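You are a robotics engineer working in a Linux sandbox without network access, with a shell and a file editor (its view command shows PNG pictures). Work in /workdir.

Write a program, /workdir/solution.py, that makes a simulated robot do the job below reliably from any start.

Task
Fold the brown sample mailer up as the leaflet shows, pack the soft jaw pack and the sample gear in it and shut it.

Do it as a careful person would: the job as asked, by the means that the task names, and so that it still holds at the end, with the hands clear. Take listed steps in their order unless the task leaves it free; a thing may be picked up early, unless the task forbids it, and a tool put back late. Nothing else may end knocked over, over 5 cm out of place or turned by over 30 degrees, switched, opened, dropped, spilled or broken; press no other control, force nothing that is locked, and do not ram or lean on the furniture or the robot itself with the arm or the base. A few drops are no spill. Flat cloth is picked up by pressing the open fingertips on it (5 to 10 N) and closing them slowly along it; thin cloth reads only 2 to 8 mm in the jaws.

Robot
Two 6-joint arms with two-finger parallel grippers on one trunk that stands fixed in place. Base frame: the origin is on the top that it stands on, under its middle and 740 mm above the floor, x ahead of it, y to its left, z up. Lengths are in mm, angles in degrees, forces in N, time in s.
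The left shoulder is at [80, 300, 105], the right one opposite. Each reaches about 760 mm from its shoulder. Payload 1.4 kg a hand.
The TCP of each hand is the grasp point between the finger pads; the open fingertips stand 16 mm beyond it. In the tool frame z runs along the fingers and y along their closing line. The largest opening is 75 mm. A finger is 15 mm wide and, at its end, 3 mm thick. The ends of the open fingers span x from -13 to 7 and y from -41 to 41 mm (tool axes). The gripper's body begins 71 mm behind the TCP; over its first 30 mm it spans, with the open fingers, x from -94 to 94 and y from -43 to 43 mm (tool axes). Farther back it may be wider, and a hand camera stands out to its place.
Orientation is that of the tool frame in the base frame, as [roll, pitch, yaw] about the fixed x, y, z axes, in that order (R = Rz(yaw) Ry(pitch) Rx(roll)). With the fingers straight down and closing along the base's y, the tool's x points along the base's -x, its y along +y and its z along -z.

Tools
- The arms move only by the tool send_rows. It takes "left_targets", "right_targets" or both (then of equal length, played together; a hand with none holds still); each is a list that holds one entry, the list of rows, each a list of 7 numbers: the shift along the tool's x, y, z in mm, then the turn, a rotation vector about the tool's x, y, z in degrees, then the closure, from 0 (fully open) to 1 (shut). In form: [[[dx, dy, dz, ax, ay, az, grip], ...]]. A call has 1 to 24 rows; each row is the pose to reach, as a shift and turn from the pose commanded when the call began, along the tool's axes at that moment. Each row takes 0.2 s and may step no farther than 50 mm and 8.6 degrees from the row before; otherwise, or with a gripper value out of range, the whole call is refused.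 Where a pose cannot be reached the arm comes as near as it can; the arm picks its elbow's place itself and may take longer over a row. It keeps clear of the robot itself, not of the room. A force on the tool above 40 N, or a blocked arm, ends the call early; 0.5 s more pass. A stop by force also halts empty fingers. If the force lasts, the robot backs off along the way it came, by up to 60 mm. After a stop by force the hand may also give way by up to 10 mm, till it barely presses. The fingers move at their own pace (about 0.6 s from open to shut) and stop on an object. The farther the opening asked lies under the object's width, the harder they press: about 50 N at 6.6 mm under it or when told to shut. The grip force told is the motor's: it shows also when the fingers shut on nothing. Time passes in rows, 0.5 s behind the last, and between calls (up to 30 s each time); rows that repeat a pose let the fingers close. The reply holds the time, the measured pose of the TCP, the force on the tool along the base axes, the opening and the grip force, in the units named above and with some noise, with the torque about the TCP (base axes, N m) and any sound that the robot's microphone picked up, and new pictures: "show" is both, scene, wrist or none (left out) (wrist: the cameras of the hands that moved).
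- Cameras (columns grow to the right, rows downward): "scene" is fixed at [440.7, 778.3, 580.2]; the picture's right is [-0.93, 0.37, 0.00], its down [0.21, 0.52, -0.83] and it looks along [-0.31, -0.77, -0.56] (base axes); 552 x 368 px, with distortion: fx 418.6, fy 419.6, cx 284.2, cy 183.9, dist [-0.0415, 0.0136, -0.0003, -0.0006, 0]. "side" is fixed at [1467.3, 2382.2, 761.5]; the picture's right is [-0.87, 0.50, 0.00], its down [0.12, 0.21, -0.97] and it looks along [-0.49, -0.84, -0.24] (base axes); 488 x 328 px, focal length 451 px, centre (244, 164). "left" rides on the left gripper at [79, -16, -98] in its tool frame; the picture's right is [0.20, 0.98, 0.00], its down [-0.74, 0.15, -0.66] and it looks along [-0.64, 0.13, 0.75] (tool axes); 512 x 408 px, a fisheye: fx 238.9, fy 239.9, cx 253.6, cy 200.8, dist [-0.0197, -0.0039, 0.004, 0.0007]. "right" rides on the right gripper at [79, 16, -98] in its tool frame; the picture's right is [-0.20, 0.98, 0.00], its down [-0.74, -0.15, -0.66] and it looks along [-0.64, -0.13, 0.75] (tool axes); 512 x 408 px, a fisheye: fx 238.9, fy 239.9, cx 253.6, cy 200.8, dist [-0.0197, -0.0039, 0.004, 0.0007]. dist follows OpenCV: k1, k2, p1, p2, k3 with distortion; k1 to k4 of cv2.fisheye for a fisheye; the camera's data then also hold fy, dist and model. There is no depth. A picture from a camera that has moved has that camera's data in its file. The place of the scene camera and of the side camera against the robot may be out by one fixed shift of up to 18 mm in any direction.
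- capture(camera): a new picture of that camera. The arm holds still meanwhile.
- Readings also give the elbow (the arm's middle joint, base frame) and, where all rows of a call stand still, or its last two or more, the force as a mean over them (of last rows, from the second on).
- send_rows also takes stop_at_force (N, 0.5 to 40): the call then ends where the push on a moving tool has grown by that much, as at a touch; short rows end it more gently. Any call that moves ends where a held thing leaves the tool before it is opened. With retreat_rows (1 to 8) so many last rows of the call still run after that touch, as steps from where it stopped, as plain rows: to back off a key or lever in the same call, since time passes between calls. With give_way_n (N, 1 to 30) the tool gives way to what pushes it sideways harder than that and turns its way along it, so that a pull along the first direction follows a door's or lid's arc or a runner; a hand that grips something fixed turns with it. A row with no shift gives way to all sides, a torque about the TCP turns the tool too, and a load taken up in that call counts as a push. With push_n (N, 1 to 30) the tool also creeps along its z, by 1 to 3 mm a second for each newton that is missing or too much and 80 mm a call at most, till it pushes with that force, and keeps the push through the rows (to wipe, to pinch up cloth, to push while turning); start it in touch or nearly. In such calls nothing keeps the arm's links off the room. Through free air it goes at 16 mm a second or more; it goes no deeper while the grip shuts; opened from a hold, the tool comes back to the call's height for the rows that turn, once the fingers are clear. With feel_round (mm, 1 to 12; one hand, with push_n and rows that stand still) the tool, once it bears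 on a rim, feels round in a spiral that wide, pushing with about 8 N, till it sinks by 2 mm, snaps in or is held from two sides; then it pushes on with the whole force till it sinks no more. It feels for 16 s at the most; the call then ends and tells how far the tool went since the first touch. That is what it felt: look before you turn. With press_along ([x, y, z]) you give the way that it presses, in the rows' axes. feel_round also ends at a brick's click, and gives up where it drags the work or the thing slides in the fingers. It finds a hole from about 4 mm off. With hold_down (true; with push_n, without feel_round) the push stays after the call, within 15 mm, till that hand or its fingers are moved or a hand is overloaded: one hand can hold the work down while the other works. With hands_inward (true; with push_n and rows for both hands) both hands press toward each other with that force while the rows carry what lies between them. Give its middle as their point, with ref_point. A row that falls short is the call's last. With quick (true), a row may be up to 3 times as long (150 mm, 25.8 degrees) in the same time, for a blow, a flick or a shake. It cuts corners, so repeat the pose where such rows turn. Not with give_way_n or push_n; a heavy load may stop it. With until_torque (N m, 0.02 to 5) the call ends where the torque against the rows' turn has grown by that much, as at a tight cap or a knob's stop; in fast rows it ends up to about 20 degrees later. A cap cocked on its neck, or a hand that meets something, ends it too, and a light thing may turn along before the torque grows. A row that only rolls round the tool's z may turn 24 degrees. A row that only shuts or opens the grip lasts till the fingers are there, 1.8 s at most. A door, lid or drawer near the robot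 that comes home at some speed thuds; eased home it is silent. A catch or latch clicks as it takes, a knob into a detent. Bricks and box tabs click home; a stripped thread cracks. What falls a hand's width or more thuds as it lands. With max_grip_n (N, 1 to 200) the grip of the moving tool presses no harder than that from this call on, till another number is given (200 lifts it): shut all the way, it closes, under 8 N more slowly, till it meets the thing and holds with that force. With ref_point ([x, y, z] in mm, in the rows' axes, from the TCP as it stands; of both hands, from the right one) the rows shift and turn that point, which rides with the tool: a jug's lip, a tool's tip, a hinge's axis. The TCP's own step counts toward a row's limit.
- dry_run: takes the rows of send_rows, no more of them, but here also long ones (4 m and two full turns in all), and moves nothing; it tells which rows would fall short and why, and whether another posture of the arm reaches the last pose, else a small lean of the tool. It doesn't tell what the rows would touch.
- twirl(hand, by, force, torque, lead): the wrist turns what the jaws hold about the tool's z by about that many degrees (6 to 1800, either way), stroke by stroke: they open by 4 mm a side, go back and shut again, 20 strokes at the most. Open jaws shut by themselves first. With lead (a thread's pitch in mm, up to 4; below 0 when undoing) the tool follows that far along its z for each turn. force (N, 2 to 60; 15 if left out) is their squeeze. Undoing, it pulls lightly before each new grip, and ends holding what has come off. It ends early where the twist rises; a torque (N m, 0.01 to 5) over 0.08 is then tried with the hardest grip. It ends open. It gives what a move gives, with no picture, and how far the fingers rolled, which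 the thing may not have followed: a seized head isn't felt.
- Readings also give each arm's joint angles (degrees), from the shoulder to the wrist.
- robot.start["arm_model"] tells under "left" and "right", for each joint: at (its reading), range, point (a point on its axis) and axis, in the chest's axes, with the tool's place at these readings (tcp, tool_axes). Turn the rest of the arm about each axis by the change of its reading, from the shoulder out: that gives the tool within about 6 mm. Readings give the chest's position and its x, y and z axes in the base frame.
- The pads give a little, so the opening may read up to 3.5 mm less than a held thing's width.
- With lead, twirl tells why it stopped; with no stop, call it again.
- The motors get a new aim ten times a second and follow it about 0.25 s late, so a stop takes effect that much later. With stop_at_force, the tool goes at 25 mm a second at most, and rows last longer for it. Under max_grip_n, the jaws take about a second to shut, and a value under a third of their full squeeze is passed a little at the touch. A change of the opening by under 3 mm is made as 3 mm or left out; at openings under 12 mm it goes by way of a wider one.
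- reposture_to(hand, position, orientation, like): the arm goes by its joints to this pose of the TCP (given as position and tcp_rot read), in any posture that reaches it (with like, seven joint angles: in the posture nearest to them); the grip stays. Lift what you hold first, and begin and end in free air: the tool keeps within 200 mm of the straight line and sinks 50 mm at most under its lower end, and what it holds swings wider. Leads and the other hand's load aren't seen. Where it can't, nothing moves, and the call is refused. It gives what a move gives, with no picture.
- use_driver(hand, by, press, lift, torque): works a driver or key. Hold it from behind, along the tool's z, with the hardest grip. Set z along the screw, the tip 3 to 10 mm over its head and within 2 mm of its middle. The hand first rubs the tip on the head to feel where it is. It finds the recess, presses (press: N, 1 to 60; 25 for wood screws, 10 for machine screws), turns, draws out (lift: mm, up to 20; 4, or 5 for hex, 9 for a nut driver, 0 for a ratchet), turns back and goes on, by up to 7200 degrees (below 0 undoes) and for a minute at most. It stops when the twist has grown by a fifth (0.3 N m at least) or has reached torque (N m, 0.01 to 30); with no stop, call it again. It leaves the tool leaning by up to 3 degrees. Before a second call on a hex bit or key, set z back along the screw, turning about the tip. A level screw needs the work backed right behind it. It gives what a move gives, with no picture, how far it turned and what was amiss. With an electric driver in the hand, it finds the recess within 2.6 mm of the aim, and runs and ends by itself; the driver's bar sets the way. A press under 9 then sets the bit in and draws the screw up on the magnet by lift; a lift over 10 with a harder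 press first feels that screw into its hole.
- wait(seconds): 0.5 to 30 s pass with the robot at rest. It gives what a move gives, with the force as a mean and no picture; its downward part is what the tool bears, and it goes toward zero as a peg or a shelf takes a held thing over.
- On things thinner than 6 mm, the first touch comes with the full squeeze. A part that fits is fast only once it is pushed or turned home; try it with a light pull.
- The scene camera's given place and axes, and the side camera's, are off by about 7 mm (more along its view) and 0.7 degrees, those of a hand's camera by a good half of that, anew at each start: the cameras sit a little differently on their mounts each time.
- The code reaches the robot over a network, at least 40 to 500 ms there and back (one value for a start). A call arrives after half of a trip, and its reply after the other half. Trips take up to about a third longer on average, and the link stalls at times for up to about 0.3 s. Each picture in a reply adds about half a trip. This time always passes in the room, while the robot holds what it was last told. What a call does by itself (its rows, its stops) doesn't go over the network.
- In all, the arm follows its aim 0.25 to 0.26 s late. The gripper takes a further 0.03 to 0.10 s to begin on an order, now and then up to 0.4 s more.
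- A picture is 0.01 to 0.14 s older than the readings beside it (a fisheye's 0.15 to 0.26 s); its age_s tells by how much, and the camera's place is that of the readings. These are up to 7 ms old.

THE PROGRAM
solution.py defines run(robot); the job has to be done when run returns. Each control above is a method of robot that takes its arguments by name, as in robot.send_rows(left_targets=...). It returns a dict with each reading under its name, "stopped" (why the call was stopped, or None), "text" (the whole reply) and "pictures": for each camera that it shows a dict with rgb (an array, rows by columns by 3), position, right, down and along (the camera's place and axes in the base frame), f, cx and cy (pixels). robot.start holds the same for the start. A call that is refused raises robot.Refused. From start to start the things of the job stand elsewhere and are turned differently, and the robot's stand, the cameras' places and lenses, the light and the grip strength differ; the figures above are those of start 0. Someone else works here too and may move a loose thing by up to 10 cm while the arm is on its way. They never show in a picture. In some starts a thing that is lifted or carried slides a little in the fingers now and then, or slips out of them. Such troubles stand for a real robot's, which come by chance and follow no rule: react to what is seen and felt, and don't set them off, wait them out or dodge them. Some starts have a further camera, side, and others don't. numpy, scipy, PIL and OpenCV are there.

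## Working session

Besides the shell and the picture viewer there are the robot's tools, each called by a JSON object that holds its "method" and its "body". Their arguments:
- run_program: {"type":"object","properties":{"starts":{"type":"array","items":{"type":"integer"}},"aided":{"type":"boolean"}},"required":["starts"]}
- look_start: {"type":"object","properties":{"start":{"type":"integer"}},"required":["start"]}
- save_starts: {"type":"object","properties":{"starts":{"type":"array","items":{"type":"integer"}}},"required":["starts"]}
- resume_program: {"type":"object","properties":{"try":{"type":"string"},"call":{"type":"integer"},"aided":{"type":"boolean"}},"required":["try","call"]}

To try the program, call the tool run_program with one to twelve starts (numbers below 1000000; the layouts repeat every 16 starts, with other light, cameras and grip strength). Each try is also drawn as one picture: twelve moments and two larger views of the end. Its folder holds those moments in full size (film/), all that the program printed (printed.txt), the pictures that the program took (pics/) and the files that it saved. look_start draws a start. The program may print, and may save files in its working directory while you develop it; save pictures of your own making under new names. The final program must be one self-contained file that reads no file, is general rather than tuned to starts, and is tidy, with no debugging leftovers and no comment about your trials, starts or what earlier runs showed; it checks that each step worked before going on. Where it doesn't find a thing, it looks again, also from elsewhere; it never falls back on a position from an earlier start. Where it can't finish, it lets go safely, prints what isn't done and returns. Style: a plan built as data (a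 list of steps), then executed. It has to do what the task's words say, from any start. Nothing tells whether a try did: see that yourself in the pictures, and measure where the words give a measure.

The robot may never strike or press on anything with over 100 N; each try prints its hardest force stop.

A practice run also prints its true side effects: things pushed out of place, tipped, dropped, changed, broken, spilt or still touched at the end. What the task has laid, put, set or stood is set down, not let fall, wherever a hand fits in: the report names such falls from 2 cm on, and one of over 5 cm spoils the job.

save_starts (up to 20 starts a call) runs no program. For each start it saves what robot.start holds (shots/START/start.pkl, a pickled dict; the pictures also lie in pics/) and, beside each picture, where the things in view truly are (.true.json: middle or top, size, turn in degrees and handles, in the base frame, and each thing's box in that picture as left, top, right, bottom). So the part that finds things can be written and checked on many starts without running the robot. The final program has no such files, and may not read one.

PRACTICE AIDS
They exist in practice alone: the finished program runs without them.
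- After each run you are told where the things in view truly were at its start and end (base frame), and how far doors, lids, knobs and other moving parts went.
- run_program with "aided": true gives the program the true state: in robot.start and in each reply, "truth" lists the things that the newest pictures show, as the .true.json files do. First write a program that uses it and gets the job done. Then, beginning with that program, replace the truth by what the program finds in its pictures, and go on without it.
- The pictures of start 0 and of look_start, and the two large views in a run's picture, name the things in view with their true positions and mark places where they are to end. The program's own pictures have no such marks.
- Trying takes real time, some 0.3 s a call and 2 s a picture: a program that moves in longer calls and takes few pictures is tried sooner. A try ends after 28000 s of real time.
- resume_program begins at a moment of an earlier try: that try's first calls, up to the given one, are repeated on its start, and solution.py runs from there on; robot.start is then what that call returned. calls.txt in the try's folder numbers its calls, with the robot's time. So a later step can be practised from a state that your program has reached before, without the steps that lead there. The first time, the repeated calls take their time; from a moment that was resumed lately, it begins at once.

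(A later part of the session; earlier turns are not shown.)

```bash
cd /workdir && ls -la . src tools runs && wc -l src/*.py tools/*
```

```text
.:
total 52
drwxr-xr-x  9 agent agent 4096 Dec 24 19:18 .
drwxr-xr-x 22 root  root  4096 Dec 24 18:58 ..
drwxr-xr-x  2 agent agent 4096 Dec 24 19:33 __pycache__
drwxr-xr-x  2 agent agent 4096 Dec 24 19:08 pics
drwxr-xr-x 12 agent agent 4096 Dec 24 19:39 runs
drwxr-xr-x 18 agent agent 4096 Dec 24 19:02 shots
-rw-r--r--  1 agent agent 8899 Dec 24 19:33 solution.py
drwxr-xr-x  2 agent agent 4096 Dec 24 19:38 src
drwxr-xr-x  3 agent agent 4096 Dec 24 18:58 start0
drwxr-xr-x  2 agent agent 4096 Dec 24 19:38 tools

runs:
total 588
drwxr-xr-x 12 agent agent   4096 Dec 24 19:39 .
drwxr-xr-x  9 agent agent   4096 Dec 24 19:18 ..
drwxr-xr-x  4 agent agent   4096 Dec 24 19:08 002_start0
drwxr-xr-x  4 agent agent   4096 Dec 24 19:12 003_start12
drwxr-xr-x  4 agent agent   4096 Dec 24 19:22 004_start12
drwxr-xr-x  4 agent agent   4096 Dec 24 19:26 005_start12
drwxr-xr-x  4 agent agent   4096 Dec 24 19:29 006_start12
drwxr-xr-x  4 agent agent   4096 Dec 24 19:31 007_start3
drwxr-xr-x  4 agent agent   4096 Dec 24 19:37 008_start12
drwxr-xr-x  4 agent agent   4096 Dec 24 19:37 008_start3
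drwxr-xr-x  4 agent agent   4096 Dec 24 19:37 008_start5
drwxr-xr-x  4 agent agent   4096 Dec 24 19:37 008_start7
-rw-r--r--  1 agent agent 259053 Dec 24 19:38 cal.pkl
-rw-r--r--  1 agent agent 287611 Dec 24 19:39 cal2.pkl

src:
total 56
drwxr-xr-x 2 agent agent 4096 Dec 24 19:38 .
drwxr-xr-x 9 agent agent 4096 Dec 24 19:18 ..
-rw-r--r-- 1 agent agent 2323 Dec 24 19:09 cam.py
-rw-r--r-- 1 agent agent 5405 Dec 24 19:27 dev.py
-rw-r--r-- 1 agent agent 1465 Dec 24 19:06 e1.py
-rw-r--r-- 1 agent agent 1633 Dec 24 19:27 e2.py
-rw-r--r-- 1 agent agent 1634 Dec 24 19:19 e3.py
-rw-r--r-- 1 agent agent 1758 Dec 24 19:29 e4.py
-rw-r--r-- 1 agent agent 1030 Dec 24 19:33 e5.py
-rw-r--r-- 1 agent agent 2458 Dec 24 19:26 kin.py
-rw-r--r-- 1 agent agent 3805 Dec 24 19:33 model.py
-rw-r--r-- 1 agent agent 6466 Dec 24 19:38 track.py

tools:
total 28
drwxr-xr-x 2 agent agent 4096 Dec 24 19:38 .
drwxr-xr-x 9 agent agent 4096 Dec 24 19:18 ..
-rw-r--r-- 1 agent agent 1254 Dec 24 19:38 common.py
-rw-r--r-- 1 agent agent 2053 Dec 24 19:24 geom.py
-rwxr-xr-x 1 agent agent  221 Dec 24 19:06 mk.sh
-rw-r--r-- 1 agent agent 2286 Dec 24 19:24 mock.py
-rw-r--r-- 1 agent agent  665 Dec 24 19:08 mont.py
   56 src/cam.py
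  141 src/dev.py
   28 src/e1.py
   27 src/e2.py
   34 src/e3.py
   30 src/e4.py
   21 src/e5.py
   72 src/kin.py
   85 src/model.py
  139 src/track.py
   22 tools/common.py
   27 tools/geom.py
    5 tools/mk.sh
   40 tools/mock.py
   15 tools/mont.py
  742 total
```

```bash
cd /workdir && cat src/kin.py src/cam.py src/model.py
```

```text
import numpy as np
from scipy.spatial.transform import Rotation as Rot

SIDES = ("left", "right")
SIGN = {"left": 1.0, "right": -1.0}


def rot(axis, deg):
    axis = np.asarray(axis, float)
    return Rot.from_rotvec(axis / np.linalg.norm(axis) * np.radians(deg)).as_matrix()


def pose(R=np.eye(3), p=(0, 0, 0)):
    T = np.eye(4)
    T[:3, :3], T[:3, 3] = R, p
    return T


def rpy(R):
    return Rot.from_matrix(R[:3, :3]).as_euler("xyz", degrees=True)


def from_rpy(p, angles):
    return pose(Rot.from_euler("xyz", angles, degrees=True).as_matrix(), p)


X, Y, Z = np.eye(3)
LO = np.array([-148, -88, 2, -88, 2, -118.0])
HI = np.array([173, 118, 175, 88, 178, 118.0])


def fk(side, q, links=False):
    s = SIGN[side]
    T = pose(rot(Z, -s * q[0]), (60, 300 * s, 105)) @ pose(rot(Y, q[1]), (20, 0, 0))
    P = [T]
    T = T @ pose(rot(Y, q[2]), (0, 0, 264)); P.append(T)
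    T = T @ pose(rot(Y, q[3]), (-60, 0, 245)); P.append(T)
    T = T @ pose(rot(X, -s * (q[4] - 90)), (0, 0, 74)); P.append(T)
    T = T @ pose(rot(Z, -s * q[5])); P.append(T)
    T = T @ pose(p=(44, 0, 166.3))
    return (T, P) if links else T


def ik(side, T):
    s = SIGN[side]
    W = T[:3, 3] - T[:3, :3] @ (44, 0, 166.3) - (60, 300 * s, 105)
    yaw = np.degrees(np.arctan2(W[1], W[0]))
    R = rot(Z, -yaw) @ T[:3, :3]
    pitch = np.degrees(np.arctan2(R[0, 2], R[2, 2])) % 360
    swing = -np.degrees(np.arcsin(R[1, 2]))
    Q = (rot(Y, pitch) @ rot(X, swing)).T @ R
    roll = np.degrees(np.arctan2(Q[1, 0], Q[0, 0]))
    r = np.hypot(W[0], W[1]) - 20 - 74 * np.sin(np.radians(pitch))
    h = W[2] - 74 * np.cos(np.radians(pitch))
    a, b = 264.0, np.hypot(245, 60)
    c = (r * r + h * h - a * a - b * b) / (2 * a * b)
    if abs(c) > 1:
        return None
    bend = np.arccos(c)
    q2 = np.degrees(np.arctan2(r, h) - np.arctan2(b * np.sin(bend), a + b * np.cos(bend)))
    q3 = np.degrees(bend + np.arctan2(60, 245))
    return np.array([-s * yaw, q2, q3, pitch - q2 - q3, 90 - s * swing, -s * roll])


def jacobian(side, q, p=None):
    """Shift (mm) and turn (rad) of the point p (the TCP if None) per radian of each joint."""
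    s = SIGN[side]
    T, P = fk(side, q, True)
    p = T[:3, 3] if p is None else p
    axes = [-s * Z, P[0][:3, 1], P[1][:3, 1], P[2][:3, 1], -s * P[3][:3, 0], -s * P[4][:3, 2]]
    points = [np.array([60, 300 * s, 0])] + [F[:3, 3] for F in P]
    return np.array([np.r_[np.cross(a, p - o), a] for a, o in zip(axes, points)]).T
import cv2


class Cam:
    """A picture with its lens and its place (T: camera frame in the base frame)."""

    def __init__(self, pic):
        self.rgb = np.asarray(pic["rgb"])
        R = np.c_[pic["right"], pic["down"], pic["along"]]
        u, _, vt = np.linalg.svd(R)
        self.T = pose(u @ vt, pic["position"])
        self.f = np.array([pic["f"], pic.get("fy", pic["f"])], float)
        self.c = np.array([pic["cx"], pic["cy"]], float)
        self.k = np.zeros(5)
        k = np.asarray(pic.get("dist", []), float)
        self.k[:len(k)] = k
        self.fisheye = pic.get("model") == "fisheye"
        self.h, self.w = self.rgb.shape[:2]

    def pixel(self, P):
        """Pixels of points given in the camera's frame."""
        k = self.k
        if self.fisheye:
            r = np.maximum(np.hypot(P[..., 0], P[..., 1]), 1e-9)
            t = np.arctan2(r, P[..., 2])
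            t2 = np.minimum(t * t, 2.5)
            xy = P[..., :2] * (t * (1 + t2 * (k[0] + t2 * (k[1] + t2 * (k[2] + t2 * k[3])))) / r)[..., None]
        else:
            z = np.maximum(P[..., 2], 1e-3)
            x, y = P[..., 0] / z, P[..., 1] / z
            r2 = np.minimum(x * x + y * y, 2.0)
            g = 1 + r2 * (k[0] + r2 * (k[1] + r2 * k[4]))
            xy = np.stack([x * g + 2 * k[2] * x * y + k[3] * (r2 + 2 * x * x), y * g + k[2] * (r2 + 2 * y * y) + 2 * k[3] * x * y], -1)
        return xy * self.f + self.c

    def project(self, P, T=None):
        T = self.T if T is None else T
        return self.pixel((np.asarray(P, float) - T[:3, 3]) @ T[:3, :3])

    def ray(self, uv):
        """Unit rays in the camera's frame."""
        want = (np.asarray(uv, float) - self.c) / self.f
        xy = want.copy()
        for _ in range(8):
            if self.fisheye:
                t = np.maximum(np.linalg.norm(xy, axis=-1, keepdims=True), 1e-9)
                P = np.concatenate([xy * np.sin(t) / t, np.cos(t)], -1)
            else:
                P = np.concatenate([xy, np.ones_like(xy[..., :1])], -1)
            xy = xy + want - (self.pixel(P) - self.c) / self.f
        return P / np.linalg.norm(P, axis=-1, keepdims=True)

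    def on_level(self, uv, z, T=None):
        T = self.T if T is None else T
        d = self.ray(uv) @ T[:3, :3].T
        return T[:3, 3] + d * ((z - T[2, 3]) / d[..., 2:])
CARD = 3.0


def build_panels():
    """name: (parent, a point of the crease, the way out from it, outline on the flat blank)."""
    def whole(half):
        return half + [(x, -y) for x, y in reversed(half)]

    panels = {
        "base": (None, (0, 0), (1, 0), [(57, -98.3), (57, 98.3), (-57, 98.3), (-57, -98.3)]),
        "front": ("base", (57, 0), (1, 0), whole([(57, 95), (118, 95)])),
        "back": ("base", (-57, 0), (-1, 0), whole([(-57, 95), (-118.5, 95)])),
        "lid": ("back", (-118.5, 0), (-1, 0), whole([(-118.5, 87), (-228, 87)])),
        "tuck": ("lid", (-228, 0), (-1, 0), whole([(-228, 82.7), (-261.7, 82.5), (-271.5, 79.8), (-280.2, 70.9), (-283, 61)])),
    }
    ear = [(60.4, 95), (60.8, 145.8), (62, 147.7), (99.9, 147.7), (114.1, 122.7), (115.8, 95)]
    wing = [(-120.9, 87), (-123.6, 101), (-133.6, 115.1), (-150.9, 129.4), (-167.1, 139.2), (-203.1, 139.2), (-221.8, 87)]
    for side, s in SIGN.items():
        def put(name, parent, y, outline):
            panels[f"{side} {name}"] = (parent, (0, s * y), (0, s), [(a, s * b) for a, b in outline])

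        put("outer", "base", 98.3, [(57.6, 98.3), (58, 159.5), (-58, 159.5), (-57.6, 98.3)])
        put("top", f"{side} outer", 159.5, [(54, 159.5), (54, 166.3), (-54, 166.3), (-54, 159.5)])
        put("inner", f"{side} top", 166.3, [(54, 166.3), (51.1, 225.7), (-51.1, 225.7), (-54, 166.3)])
        put("front ear", "front", 95, ear)
        put("back ear", "back", 95, [(-a, b) for a, b in ear])
        put("wing", "lid", 87, wing)
    return {k: (p, np.array([*h, CARD / 2]), np.array([*u, 0.0]), np.array(o, float)) for k, (p, h, u, o) in panels.items()}


PANELS = build_panels()
NAMES = list(PANELS)


def folded(angles):
    """For each panel, what takes its points on the flat blank to their place in the mailer's frame."""
    out = {}
    for name, (parent, hinge, way, _) in PANELS.items():
        if parent is None:
            out[name] = np.eye(4)
        elif not angles.get(name):
            out[name] = out[parent]
        else:
            R = rot(np.cross(way, Z), angles[name])
            out[name] = out[parent] @ pose(R, hinge - R @ hinge)
    return out


def depth_inside(outline, xy):
    """How far points lie inside a convex outline (below 0 outside)."""
    d = np.roll(outline, -1, 0) - outline
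    n = np.c_[-d[:, 1], d[:, 0]] / np.linalg.norm(d, axis=1)[:, None]
    n *= np.sign(((outline.mean(0) - outline) * n).sum(1))[:, None]
    return (xy @ n.T - (outline * n).sum(1)).min(-1)


def build_edges(step=3.0):
    """Points on the cut edges of the blank: panel number, place, outward normal."""
    rows = []

    def add(i, a, b, inner):
        length = np.linalg.norm(b - a)
        n = np.array([b[1] - a[1], a[0] - b[0]]) / length
        n *= np.sign((a - inner) @ n)
        for t in np.arange(2.0, length - 1.5, step):
            rows.append((i, *(a + (b - a) * t / length), *n))

    for i, (name, (parent, _, _, outline)) in enumerate(PANELS.items()):
        for a, b in zip(outline, outline[1:]) if parent else ():
            add(i, a, b, outline.mean(0))
    for sx in (1, -1):
        for sy in (1, -1):
            slot = np.array([(18, 89.6), (18, 94.3), (42, 94.3), (42, 89.6), (18, 89.6)]) * (sx, sy)
            for a, b in zip(slot, slot[1:]):
                add(0, a, b, a + b - slot[:4].mean(0))
    rows = np.array(rows)
    index, xy, normal = rows[:, 0].astype(int), rows[:, 1:3], rows[:, 3:]
    joined = np.any([depth_inside(p[3], xy + 0.8 * normal) > 0 for p in PANELS.values()], 0) & (index > 0)
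    notch = (xy[:, 0] > 110) & (abs(xy[:, 1]) < 12)
    tab = (abs(xy[:, 1]) > 225) & (abs(abs(xy[:, 0]) - 30) < 12)
    keep = ~(joined | notch | tab)
    return index[keep], xy[keep], normal[keep]


EDGE_PANEL, EDGE_XY, EDGE_NORMAL = build_edges()
```

```bash
cd /workdir && cat src/track.py src/dev.py
```

```text
from scipy.ndimage import map_coordinates
from scipy.optimize import least_squares


def moved(T, p):
    return np.asarray(p, float) @ T[:3, :3].T + T[:3, 3]


def nudge(T, x):
    """T shifted by x[:3] (mm) and turned by x[3:] (degrees) in its own axes."""
    return T @ pose(Rot.from_rotvec(np.radians(x[3:6])).as_matrix(), x[:3])


def difference(A, B):
    """The nudge that takes A to B."""
    D = np.linalg.inv(A) @ B
    return np.r_[D[:3, 3], np.degrees(Rot.from_matrix(D[:3, :3]).as_rotvec())]


def sample(image, uv, outside=0.0):
    return map_coordinates(image, [uv[..., 1], uv[..., 0]], order=1, cval=outside)


class View(Cam):
    """A picture made ready for finding the card's edges in it."""

    def __init__(self, pic):
        super().__init__(pic)
        rgb = cv2.GaussianBlur(self.rgb.astype(np.float32), (0, 0), 0.6)
        value = rgb.max(2)
        rgb *= 210 / np.percentile(value, 90)
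        self.brown = rgb[..., 0] - 0.5 * rgb[..., 1]
        dark = (rgb.max(2) < 88).astype(np.uint8)
        dark = cv2.morphologyEx(dark, cv2.MORPH_OPEN, np.ones((5, 5), np.uint8))
        self.blind = cv2.dilate(dark, np.ones((7, 7), np.uint8)).astype(np.float32)


def edge_points(frames, eye, pick=slice(None), faces=None):
    """The cut edges of the folded card on the faces that the eye sees: places, outward normals, faces."""
    F = np.array([frames[n] for n in NAMES])[EDGE_PANEL[pick]]
    if faces is None:
        faces = np.where(((eye - F[:, :3, 3]) * F[:, :3, 2]).sum(1) > CARD / 2, CARD, 0.0)
    P = np.einsum("nij,nj->ni", F[:, :3, :3], np.c_[EDGE_XY[pick], faces]) + F[:, :3, 3]
    return P, np.einsum("nij,nj->ni", F[:, :3, :2], EDGE_NORMAL[pick]), faces


def hits(frames, eye, P):
    """Where the rays from the eye through P meet each panel, as a share of the way to P, and how deep in it."""
    share, depth = [], []
    for name in NAMES:
        back = np.linalg.inv(frames[name])
        e, p = moved(back, eye), moved(back, P)
        t = (e[2] - CARD / 2) / np.where(abs(e[2] - p[:, 2]) < 1e-6, 1e-6, e[2] - p[:, 2])
        share.append(t)
        depth.append(np.where(t > 0, depth_inside(PANELS[name][3], e[:2] + t[:, None] * (p[:, :2] - e[:2])), -99))
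    return np.array(share), np.array(depth)


def match_edges(view, T, angles, reach):
    """Seeks each visible edge across its course; T is the camera in the mailer's frame."""
    frames, eye = folded(angles), T[:3, 3]
    P, N, faces = edge_points(frames, eye)
    normals = np.array([frames[n][:3, 2] for n in NAMES])[EDGE_PANEL]
    uv = view.project(P, T)
    along = view.project(P + np.cross(N, normals), T) - uv
    n = np.c_[along[:, 1], -along[:, 0]] / np.maximum(np.linalg.norm(along, axis=1), 1e-6)[:, None]
    out = ((view.project(P + N, T) - uv) * n).sum(1)
    n *= np.sign(out)[:, None]
    share, depth = hits(frames, eye, P)
    other = np.arange(len(NAMES))[:, None] != EDGE_PANEL
    far = np.linalg.norm(P - eye, axis=1)
    hidden = (other & (depth > -1) & ((1 - share) * far > 5)).any(0)
    backed = (other & (depth > 1) & (share > 0.99)).any(0)
    seen = ~hidden & (abs(out) > 0.12) & (sample(view.blind, uv, 1.0) < 0.01)
    steps = np.arange(-reach - 2, reach + 2.01, 0.5)
    line = uv[:, None] + n[:, None] * steps[:, None]
    profile = sample(view.brown, line)
    slope = profile[:, :-4] - profile[:, 4:]
    slope = np.where(backed[:, None], 2.5 * abs(slope), slope)
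    slope[sample(view.blind, line, 1.0)[:, 2:-2] > 0.01] = 0
    j = (np.minimum(slope, 30 + 0.3 * slope) * (1 - 0.3 * (steps[2:-2] / reach) ** 2))[:, 1:-1].argmax(1) + 1
    a, b, c = (slope[np.arange(len(j)), j + k] for k in (-1, 0, 1))
    offset = steps[2:-2][j] + 0.5 * np.clip(0.5 * (a - c) / np.minimum(a - 2 * b + c, -1e-6), -1, 1)
    found = seen & (b > 18) & (a > 0) & (c > 0)
    return dict(seen=seen, found=found, at=uv + n * offset[:, None], normal=n, offset=offset, faces=faces, backed=backed)


def fit_card(view, T, angles=None, loose=None, reaches=(20, 12, 7, 4, 2.5), trust=(8, 3)):
    """Fits the camera's place in the mailer's frame, and the folds named in loose (name: doubt in degrees)."""
    angles, loose = dict(angles or {}), loose or {}
    scale = np.r_[[trust[0]] * 3, [trust[1]] * 3, list(loose.values())]
    x = np.zeros(len(scale))

    def state(x):
        return nudge(T, x), {**angles, **{k: angles.get(k, 0) + v for k, v in zip(loose, x[6:])}}

    for reach in reaches:
        m = match_edges(view, *state(x), reach)
        ok = m["found"]

        def miss(x):
            C, a = state(x)
            P = edge_points(folded(a), None, ok, m["faces"][ok])[0]
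            return ((view.project(P, C) - m["at"][ok]) * m["normal"][ok]).sum(1)

        soft = reach / 5
        for _ in range(4):
            r = miss(x)
            J = np.array([(miss(x + 0.01 * e) - r) / 0.01 for e in np.eye(len(x))]).T
            w = 1 / (1 + (r / soft) ** 2) / (3 * soft) ** 2
            H = J.T @ (J * w[:, None]) + np.diag(scale ** -2.0)
            x = x - np.linalg.solve(H, J.T @ (w * r) + x / scale ** 2)
    m = match_edges(view, *state(x), 2.5)
    good = m["found"] & (abs(m["offset"]) < 1.2)
    return dict(T=state(x)[0], angles=state(x)[1], good=good, seen=m["seen"], score=good.sum() / max(m["seen"].sum(), 1),
                cov=np.linalg.inv(H), match=m)


def find_fingertips(view, mount, width):
    """Pixels of the two open fingertips; mount is the camera in the tool's frame."""
    grey = view.rgb.astype(np.float32).max(2)
    found = []
    for s in (1, -1):
        tip, root = view.project([(6, s * (width / 2 + 1.2), 15.5), (6, s * (width / 2 + 3), 0)], mount)
        way = (tip - root) / np.linalg.norm(tip - root)
        grid = np.stack(np.meshgrid(np.arange(-32, 32, 0.25), np.arange(-45, 28, 0.25)), -1)
        uv = tip + grid[..., :1] * (way[1], -way[0]) + grid[..., 1:] * way
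        patch = sample(grey, uv)
        level = (np.percentile(patch[:40], 12) + np.median(patch[-120:])) / 2
        count, labels, stats, _ = cv2.connectedComponentsWithStats((patch < level).astype(np.uint8))
        if count < 2:
            return None
        finger = labels == 1 + stats[1:, cv2.CC_STAT_AREA].argmax()
        last = np.nonzero(finger.any(1))[0].max()
        if not finger[0].any() or not 40 < last < len(patch) - 8:
            return None
        middle = int(round(np.nonzero(finger[last - 10:last + 1])[1].mean()))
        found.append(uv[last, middle])
    return np.array(found)
import pickle, time
np.set_printoptions(precision=1, suppress=True, linewidth=200)
LOG = []


class Dev:
    def __init__(self, robot):
        self.r = robot
        self.last = robot.start
        self.cmd = {}
        self.grip = {s: 1 - robot.start[s + "_gripper_width"] / 75 for s in SIDES}
        self.grip = {s: float(np.clip(g, 0, 1)) for s, g in self.grip.items()}
        self.n = 0

    def note(self, rep, tag=""):
        self.n += 1
        d = dict(self.last); d.pop("pictures", None); d.pop("truth", None); d.update(rep)
        self.last = d
        LOG.append((self.n, tag, {s: T.copy() for s, T in self.cmd.items()}, d))
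        return d

    def now(self, s):
        return from_rpy(self.last[s + "_position"], self.last[s + "_tcp_rot"])

    def sync(self, s, T=None):
        T = self.now(s) if T is None else T
        self.cmd[s] = T
        return self.note(self.r.reposture_to(hand=s, position=[float(v) for v in T[:3, 3]], orientation=[float(v) for v in rpy(T)]), "sync")

    def rows(self, paths, tag="", **kw):
        n = max(len(p) for p in paths.values())
        for i in range(0, n, 24):
            args = {}
            for s, p in paths.items():
                p = (list(p) + [p[-1]] * n)[i:min(n, i + 24)]
                inv = np.linalg.inv(self.cmd[s])
                rows = []
                for T, g in p:
                    D = inv @ T
                    rows.append([float(v) for v in (*D[:3, 3], *np.degrees(Rot.from_matrix(D[:3, :3]).as_rotvec()), g)])
                args[s + "_targets"] = [rows]
                self.cmd[s], self.grip[s] = p[-1]
            k = dict(kw)
            if i + 24 < n: k.pop("show", None)
            rep = self.note(self.r.send_rows(**args, **k), tag)
            if "out of reach" in rep["text"]:
                raise RuntimeError([l for l in rep["text"].split("\n") if "out of reach" in l])
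            if rep["stopped"]:
                print("STOPPED", tag, rep["stopped"])
                break
        return rep

    def line(self, s, T, g=None, mm=30, deg=7, A=None):
        A = self.cmd[s] if A is None else A
        g = self.grip[s] if g is None else g
        rv = Rot.from_matrix(A[:3, :3].T @ T[:3, :3]).as_rotvec()
        n = max(1, int(np.ceil(max(np.linalg.norm(T[:3, 3] - A[:3, 3]) / mm, np.degrees(np.linalg.norm(rv)) / deg))))
        return [(pose(A[:3, :3] @ Rot.from_rotvec(rv * k / n).as_matrix(), A[:3, 3] + (T[:3, 3] - A[:3, 3]) * k / n), g) for k in range(1, n + 1)]

    def joint(self, s, T, g=None):
        g = self.grip[s] if g is None else g
        a, b = ik(s, self.cmd[s]), ik(s, T)
        n = 1
        while True:
            P = [fk(s, a + (b - a) * k / n) for k in range(n + 1)]
            if all(np.linalg.norm(u[:3, 3] - v[:3, 3]) < 40 and Rot.from_matrix(u[:3, :3].T @ v[:3, :3]).magnitude() < np.radians(8) for u, v in zip(P, P[1:])):
                return [(p, g) for p in P[1:]]
            n += 1

    def go(self, s, T, g=None, mm=30, deg=7, tag="", **kw):
        return self.rows({s: self.line(s, T, g, mm, deg)}, tag, **kw)

    def goj(self, s, T, g=None, tag="", **kw):
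        return self.rows({s: self.joint(s, T, g)}, tag, **kw)

    def cap(self, cam, tag=""):
        return self.note(self.r.capture(camera=cam), tag)

    def err(self, s):
        D = self.now(s)
        C = self.cmd[s]
        return D[:3, 3] - C[:3, 3], np.degrees(Rot.from_matrix(D[:3, :3] @ C[:3, :3].T).as_rotvec())

    def say(self, s, tag=""):
        e = self.err(s)
        print(self.n, tag, s, "t", self.last["time"], "pos", np.array(self.last[s + "_position"]), "err", e[0], "F", np.array(self.last[s + "_contact_force"]), "w", self.last[s + "_gripper_width"], "gf", self.last[s + "_grasp_force"])

    def save(self):
        pickle.dump(LOG, open("log.pkl", "wb"))


def down(p, yaw=0.0):
    """Fingers straight down; yaw: the way the camera looks."""
    return pose(rot(Z, yaw) @ rot(Y, 180), p)


def things(rep):
    t = rep.get("truth") or []
    if isinstance(t, dict): t = t.get("things", t)
    return {x["name"].replace("brown sample mailer", "M").strip(): x for x in t}


def mframe(rep):
    m = things(rep)["M"]
    return pose(rot(Z, m["yaw"] - 90), (*m["centre"][:2], 0))


def angles(rep):
    T = things(rep)
    ab = lambda n: "".join(w[0] for w in n.split()[1:]) + ("g" if "wing" in n else "")
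    s = " ".join(f"{ab(n)}={x['now']:.0f}" for n, x in sorted(T.items()) if n.startswith("M ") and "now" in x)
    m = T.get("M")
    return (f"M {m['centre']} {m['yaw']} tilt {m['tilt']} " if m else "") + s


def tip(T, dy=0.0):
    """The TCP pose that puts the fingertip at T."""
    return T @ pose(p=(-1.5, -dy, -16))


def lean(p, yaw, az=0.0, tilt=0.0):
    """Fingers down, camera looking along yaw, then the fingers lean by tilt toward azimuth az."""
    return pose(rot(rot(Z, az) @ Y, -tilt) @ rot(Z, yaw) @ rot(Y, 180), p)


def ori(p, yaw, fwd=0.0, side=0.0):
    """Camera looks along yaw; the fingers lean forward (along yaw) by fwd, then to their left by side."""
    return pose(rot(Z, yaw) @ rot(X, side) @ rot(Y, -fwd) @ rot(Y, 180), p)


KP = np.array([80, 80, 80, 10, 10, 10.0])


def loaded(s, T, F, p=None):
    q = ik(s, T)
    p = (T @ (1.5, 0, 16, 1))[:3] if p is None else p
    return fk(s, q + np.degrees(jacobian(s, q, p)[:3].T @ np.asarray(F, float) / 1000 / KP))


def tipof(T, dy=0.0):
    return (T @ (1.5, dy, 16, 1))[:3]
```

View /workdir/start0/pics/000_scene.png

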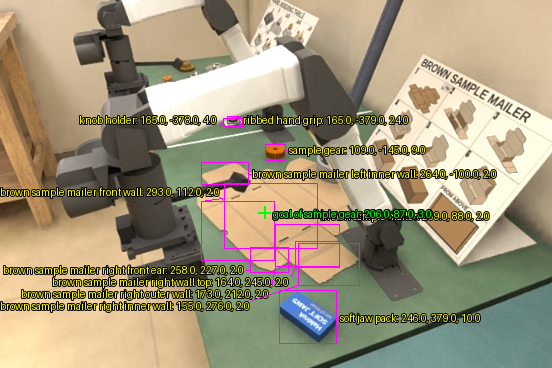

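```bash
cd /workdir && cat tools/common.py tools/geom.py tools/mock.py tools/mk.sh tools/mont.py src/e4.py src/e5.py; cat runs/007_start3/printed.txt | head -40; ls runs/007_start3 runs/007_start3/pics
```

```text
import sys, pickle, json, glob, os
for f in ('kin','cam','model','track'): exec(open(f'/workdir/src/{f}.py').read())
np.set_printoptions(precision=1,suppress=True,linewidth=200)
def load(run):
    if isinstance(run,int): run=glob.glob(f'/workdir/runs/{run:03d}_*')[0]
    return pickle.load(open(run+'/log.pkl','rb'))
def rectify(cam,F,x0,x1,y0,y1,s,T=None,grid=10):
    xs=np.arange(x0,x1,1/s);ys=np.arange(y0,y1,1/s)
    gx,gy=np.meshgrid(xs,ys)
    P=np.stack([gx,gy,0*gx],-1)@F[:3,:3].T+F[:3,3]
    uv=cam.project(P,T).astype(np.float32)
    im=cv2.remap(cam.rgb,uv[...,0],uv[...,1],cv2.INTER_CUBIC)[...,::-1].copy()
    if grid:
        ov=im.copy()
        for x in range(int(np.ceil(x0/grid))*grid,int(x1),grid):
            cv2.line(ov,(int((x-x0)*s),0),(int((x-x0)*s),im.shape[0]),(255,255,0) if x%(5*grid) else (0,0,255),1)
            if x%(2*grid)==0: cv2.putText(im,str(x),(int((x-x0)*s)+1,12),0,0.4,(255,0,0),1)
        for y in range(int(np.ceil(y0/grid))*grid,int(y1),grid):
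            cv2.line(ov,(0,int((y-y0)*s)),(im.shape[1],int((y-y0)*s)),(255,255,0) if y%(5*grid) else (0,0,255),1)
            if y%(2*grid)==0: cv2.putText(im,str(y),(1,int((y-y0)*s)-1),0,0.4,(255,0,0),1)
        im=cv2.addWeighted(im,0.7,ov,0.3,0)
    return im
from scipy.spatial import cKDTree
def box(x,y,z,st=6):
    return np.stack(np.meshgrid(*[np.linspace(a,b,max(2,int((b-a)/st)+1)) for a,b in (x,y,z)]),-1).reshape(-1,3)
def shell(x,y,z,st=6):
    g=box(x,y,z,st);lo,hi=g.min(0),g.max(0);return g[((g==lo)|(g==hi)).any(1)]
def cyl(a,b,r,st=8):
    a,b=np.array(a,float),np.array(b,float);u=(b-a)/np.linalg.norm(b-a);v=np.cross(u,[.3,.5,.8]);v/=np.linalg.norm(v);w=np.cross(u,v)
    return np.array([a+(b-a)*t+rr*(np.cos(p)*v+np.sin(p)*w) for t in np.linspace(0,1,int(np.linalg.norm(b-a)/st)+2) for rr in ((r,r*.66,r*.33) if t in(0,1) else (r,)) for p in np.linspace(0,6.28,20)])
_F=np.array([(x,y,z) for z in np.linspace(-62,16,20) for x in np.linspace(np.interp(z,[-50,-40,-20,0,16],[-92,-62,-35,-17,-4]),7,12) for y in np.array([0,.5,1])*np.interp(z,[-50,-40,-20,0,16],[24,21,12,6,2.5])])
_P=dict(plate=shell((-94,7),(-45,45),(-86,-62)),cyl=cyl((-44,0,-86),(-44,0,-195),29),cam=shell((72,96),(-12,12),(-120,-96)),motor=cyl((-30,0,74),(-100,0,74),32),pitch=cyl((0,-35,0),(0,35,0),32),fore=cyl((-60,0,40),(-60,0,245),28,14),upper=cyl((0,0,0),(0,0,264),35,14))
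tr=lambda F,p:p@F[:3,:3].T+F[:3,3]
def parts(s,T,g):
    q=ik(s,T);_,P=fk(s,q,True)
    o=37.5*(1-g)
    c=np.array([84,-16*SIGN[s],-108])
    return dict(fp=tr(T,_F+(0,o,0)),fm=tr(T,(_F+(0,o,0))*(1,-1,1)),plate=tr(T,_P['plate']),cyl=tr(T,_P['cyl']),cam=tr(T,np.r_[_P['cam']+(0,c[1],0),np.linspace((-15,0,-120),c,14)]),
      motor=tr(P[2],_P['motor']),pitch=tr(P[2],_P['pitch']),fore=tr(P[1],_P['fore']),upper=tr(P[0],_P['upper']))
def cloud(p):
    return np.vstack(list(p.values())),np.concatenate([[k]*len(v) for k,v in p.items()])
def gap(a,b):
    (A,na),(B,nb)=cloud(a),cloud(b)
    d,i=cKDTree(A).query(B,distance_upper_bound=80);j=d.argmin()
    return (d[j],na[i[j]],nb[j]) if np.isfinite(d[j]) else (80,'','')
def pole(a):
    A,n=cloud(a);d=np.hypot(A[:,0],A[:,1])-np.where(A[:,2]<80,46,20);return d.min(),n[d.argmin()]
def floor(a):
    d={k:v[:,2].min() for k,v in a.items() if k not in('fp','fm')};k=min(d,key=d.get);return d[k],k
"""Kinematic mock: follows the rows exactly, reports joint limits and clearances. usage: mock.py start"""
exec(open('/workdir/tools/common.py').read()); exec(open('/workdir/tools/geom.py').read())
class Mock:
    class Refused(Exception): pass
    def __init__(s,n):
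        s.start=pickle.load(open(f'/workdir/shots/{n}/start.pkl','rb'))
        s.start['truth']=json.load(open(f'/workdir/shots/{n}/pics/000_scene.true.json'))['things']
        s.T={h:from_rpy(s.start[h+'_position'],s.start[h+'_tcp_rot']) for h in SIDES}; s.g={h:0 for h in SIDES}; s.t=0; s.n=0
    def rep(s):
        s.n+=1
        d=dict(s.start); d['time']=round(s.t,1)
        for h in SIDES:
            d[h+'_position']=list(s.T[h][:3,3]); d[h+'_tcp_rot']=list(rpy(s.T[h])); d[h+'_gripper_width']=75*(1-s.g[h]); d[h+'_joint angles']=list(np.insert(ik(h,s.T[h]),2,0))
        return d
    def reposture_to(s,hand,position,orientation,**k):
        s.T[hand]=from_rpy(position,orientation); return s.rep()
    def send_rows(s,left_targets=None,right_targets=None,**k):
        R={h:r[0] for h,r in (('left',left_targets),('right',right_targets)) if r}
        T0=dict(s.T); W={}
        def w(k,v,lim):
            if v[0]<lim and (k not in W or v[0]<W[k][0]): W[k]=(round(float(v[0])),*map(str,v[1:]))
        for i in range(len(next(iter(R.values())))):
            for h in R:
                r=R[h][i]; T=T0[h]@pose(Rot.from_rotvec(np.radians(r[3:6])).as_matrix(),r[:3]); s.g[h]=r[6]
                q=ik(h,T); assert q is not None,(h,T)
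                m=np.minimum(q-LO,HI-q); w(h+' joint',(m.min(),m.argmin()+1),3); s.T[h]=T
            P={h:parts(h,s.T[h],s.g[h]) for h in SIDES}
            w('hands',gap(P['left'],P['right']),15)
            for h in R: w(h+' pole',pole(P[h]),15); w(h+' floor',floor(P[h]),12)
            s.t+=.2
        s.t+=.5
        if W: sys.stderr.write(f'call {s.n+1}: {W}\n')
        return s.rep()
    def capture(s,camera): return s.rep()
    def wait(s,seconds): return s.rep()
    def dry_run(s,**k): return s.rep()
if __name__=='__main__':
    os.chdir('/tmp'); G={'__name__':'sol'}; exec(open('/workdir/solution.py').read(),G)
    if len(sys.argv)<3: G['print']=lambda *a,**k:None
    m=Mock(int(sys.argv[1])); G['run'](m); print('mock done',m.n,'calls',round(m.t),'s')
#!/bin/bash
# usage: mk.sh a b c -> solution.py from src/a.py src/b.py ...
cd /workdir; : > solution.py
for f in "$@"; do cat src/$f.py >> solution.py; printf '\n\n' >> solution.py; done
python3 -m py_compile solution.py
import sys
from PIL import Image, ImageDraw
out,cols,scale=sys.argv[1],int(sys.argv[2]),float(sys.argv[3])
fs=sys.argv[4:]
crop=None
if fs[0].startswith('crop='): crop=tuple(map(int,fs[0][5:].split(','))); fs=fs[1:]
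ims=[Image.open(f).convert('RGB') for f in fs]
if crop: ims=[i.crop(crop) for i in ims]
ims=[i.resize((int(i.width*scale),int(i.height*scale)),Image.LANCZOS) for i in ims]
w=max(i.width for i in ims);h=max(i.height for i in ims)
W=Image.new('RGB',(w*cols,h*((len(ims)+cols-1)//cols)))
for k,(i,f) in enumerate(zip(ims,fs)):
    ImageDraw.Draw(i).text((3,3),f.split('/')[-1][:-4],fill=(255,255,0))
    W.paste(i,(w*(k%cols),h*(k//cols)))
W.save(out)
def run(robot):
    d = Dev(robot)
    M = mframe(robot.start); Mi = np.linalg.inv(M)
    def st(tag):
        w = d.last["right_gripper_width"]; T = Mi @ d.now("right")
        A = things(d.last)
        print(tag, tipof(T, w / 2), tipof(T, -w / 2), "w", w, "gf", d.last["right_grasp_force"], "F", np.array(d.last["right_contact_force"]) @ M[:3, :3], A.get("M", {}).get("centre"), "fw", A.get("M front wall", {}).get("now"))
    try:
        for s in SIDES: d.sync(s)
        def R(x, z, side, w, F=(0, 0, 0)):
            T = M @ tip(ori((x, -30, z), 90, 0, side), w / 2)
            return loaded("right", T, M[:3, :3] @ F, tipof(T, w / 2))
        d.rows({"left": d.joint("left", M @ tip(ori((80, 170, 60), -90, 35)), 0), "right": d.joint("right", R(50, 60, 2.3, 75), 0)})
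        d.go("right", R(50, 12, 2.3, 75), show="wrist"); st("hover")
        for top in (15, 30, 45):
            d.go("right", R(50, 3, 2.3, 75, (0, 0, -10)), mm=5, show="wrist"); st("touch")
            p = tipof(Mi @ d.now("right"), 37.5)
            d.rows({"right": [(R(p[0], p[2], 2.3, 68, (0, 0, -10)), 0.4)] * 6}, max_grip_n=5, show="wrist"); st("pinch")
            w = d.last["right_gripper_width"]
            for a in range(5, top + 1, 5):
                d.go("right", R(p[0], p[2], 2.3 - a, w, (0, 0, -10)), deg=2.5); 
                if a in (5, 15, 30, 45): d.cap("left"); st(a)
            d.rows({"right": [(d.cmd["right"], 0)] * 4}); d.cap("left"); st("open")
            d.go("right", R(50, 60, 2.3, 75)); d.cap("left"); st("free")
            if things(d.last).get("M front wall", {}).get("now", 0) > 3: break
            d.go("right", R(50, 12, 2.3, 75))
        d.note(robot.wait(seconds=10))
        d.cap("left"); st("later")
    finally:
        d.save()
def run(robot):
    d = Dev(robot)
    M = mframe(robot.start)
    rng = np.random.default_rng(int(M[0, 3]))
    try:
        for s in SIDES: d.sync(s)
        d.rows({s: d.joint(s, down((280, 300 * SIGN[s], 110), -20 * SIGN[s]), 0) for s in SIDES})
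        for s in SIDES:
            g = SIGN[s]
            for k in range(22):
                while True:
                    p = (rng.uniform(-60, 110), g * rng.uniform(-20, 130), rng.uniform(45, 110))
                    T = M @ tip(ori(p, -g * 90 + rng.uniform(-70, 90) * g, rng.uniform(-10, 25), rng.uniform(-30, 30)))
                    q = ik(s, T)
                    if q is not None and (q > LO + 4).all() and (q < HI - 4).all() and np.hypot(*(T @ (84, 0, -108, 1))[:2]) > 90 and T[0, 3] > 150: break
                path = d.joint(s, T, 0)
                path = [(pose(p=(0, 0, max(0, 55 - P[2, 3]))) @ P, 0) for P, _ in path]
                d.rows({s: path}); d.cap(s, "look")
            d.goj(s, down((280, 300 * g, 110), -20 * g))
    finally:
        d.save()
hover [ 50.  -29.2  13.7] [124.9 -29.3  10.9] w 75.0 gf 0.3 F [ 0.  -0.3  0.8] [214.0, -4.0, 2.0] fw 0.0
touch [ 50.9 -28.1   5.3] [125.9 -28.3   2.5] w 75.0 gf 0.0 F [-0.4 -1.  10.8] [214.0, -4.0, 2.0] fw 0.0
pinch [ 55.9 -29.2   4.9] [108.8 -29.4   2.3] w 52.9 gf 0.1 F [-2.5 -1.2  8.5] [217.0, -4.0, 2.0] fw 0.1
5 [ 56.4 -29.    4.1] [100.3 -28.9   5.9] w 43.9 gf 0.0 F [0.7 1.2 9. ] [218.0, -5.0, 2.0] fw 0.1
15 [ 56.4 -29.5   2.6] [ 99.1 -29.4  12.2] w 43.7 gf 0.1 F [0.8 1.2 7.9] [218.0, -5.0, 2.0] fw 0.1
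open [ 51.8 -28.9   2.7] [123.5 -28.7  22.4] w 74.3 gf 0.0 F [1.5 1.  8.8] [216.0, -4.0, 2.0] fw 0.4
free [ 48.5 -30.1  60.5] [123.2 -30.2  57.7] w 74.8 gf 0.0 F [-1.2 -0.9 -0.9] [214.0, -4.0, 2.0] fw 0.4
touch [ 50.6 -27.7   5. ] [125.4 -27.9   2.6] w 74.8 gf 0.5 F [ 0.3  0.8 12.6] [214.0, -4.0, 2.0] fw 0.4
pinch [ 57.1 -28.1   4.5] [101.4 -28.1   2.1] w 44.4 gf 1.1 F [-1.6 -0.6 10.2] [218.0, -4.0, 2.0] fw 0.0
5 [ 55.1 -27.7   3.5] [ 99.3 -27.6   6.1] w 44.2 gf 0.1 F [0.5 1.4 9.8] [218.0, -4.0, 2.0] fw 0.0
15 [ 55.5 -28.5   2.4] [ 98.2 -28.3  12.4] w 43.9 gf 0.0 F [ 1.7 -0.1  7.9] [218.0, -4.0, 2.0] fw 0.0
30 [ 56.3 -29.1   1. ] [ 94.7 -29.4  21.9] w 43.7 gf 0.0 F [2.7 1.7 6.1] [218.0, -4.0, 2.0] fw 0.1
open [ 49.2 -27.9   0.9] [113.5 -28.4  38.2] w 74.3 gf 0.1 F [2.7 0.3 7.9] [213.0, -3.0, 2.0] fw 0.3
free [ 49.1 -30.5  59.8] [123.9 -30.5  57.2] w 74.8 gf 0.0 F [-0.4 -0.8 -0.6] [208.0, -4.0, 2.0] fw 0.3
touch [ 50.7 -28.2   5. ] [125.6 -28.2   2.6] w 75.0 gf 0.2 F [-0.6 -0.8 11.8] [208.0, -4.0, 2.0] fw 0.3
pinch [ 55.7 -28.2   4.9] [105.7 -28.1   2.3] w 50.1 gf 0.8 F [ 0.   0.7 11.1] [211.0, -4.0, 2.0] fw 0.1
5 [ 56.5 -28.3   3.7] [100.6 -28.2   6.2] w 44.2 gf 0.1 F [0.9 1.6 9.4] [212.0, -4.0, 2.0] fw 0.0
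15 [ 57.2 -28.9   2.5] [ 99.9 -28.7  12.5] w 43.9 gf 0.1 F [0.6 0.1 8.3] [212.0, -4.0, 2.0] fw 0.0
30 [ 57.5 -29.2   0.4] [ 96.1 -29.5  21. ] w 43.7 gf 0.0 F [3.4 0.9 5.7] [211.0, -4.0, 2.0] fw 0.1
45 [ 54.4 -28.9  -0.4] [ 87.  -29.5  28.7] w 43.7 gf 0.0 F [ 4.2 -0.5  4.8] [206.0, -3.0, 2.0] fw 0.1
open [ 51.9 -28.8  -0.7] [104.4 -29.9  51.6] w 74.1 gf 0.0 F [3.4 1.5 8.3] [204.0, -2.0, 2.0] fw 0.2
free [ 50.2 -30.   60.2] [125.  -30.1  57.8] w 74.8 gf 0.1 F [1.9 2.5 1.4] [195.0, -3.0, 2.0] fw 0.2
later [ 49.8 -29.8  13.1] [124.6 -29.9  10.7] w 74.8 gf 0.0 F [-0.4  0.4  0.1] [195.0, -3.0, 2.0] fw 0.2
runs/007_start3:
calls.txt
film
film.png
log.pkl
pics
printed.txt
solution.py

runs/007_start3/pics:
000_left.json
000_left.png
000_right.json
000_right.png
000_scene.json
000_scene.png
000_side.json
000_side.png
004_right.json
004_right.png
006_right.json
006_right.png
007_right.json
007_right.png
009_left.json
009_left.png
013_left.json
013_left.png
015_left.json
015_left.png
017_left.json
017_left.png
019_right.json
019_right.png
021_right.json
021_right.png
023_left.json
023_left.png
027_left.json
027_left.png
031_left.json
031_left.png
033_left.json
033_left.png
036_left.json
036_left.png
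038_right.json
038_right.png
039_right.json
039_right.png
042_left.json
042_left.png
045_left.json
045_left.png
050_left.json
050_left.png
054_left.json
054_left.png
056_left.json
056_left.png
059_left.json
059_left.png
063_left.json
063_left.png
```

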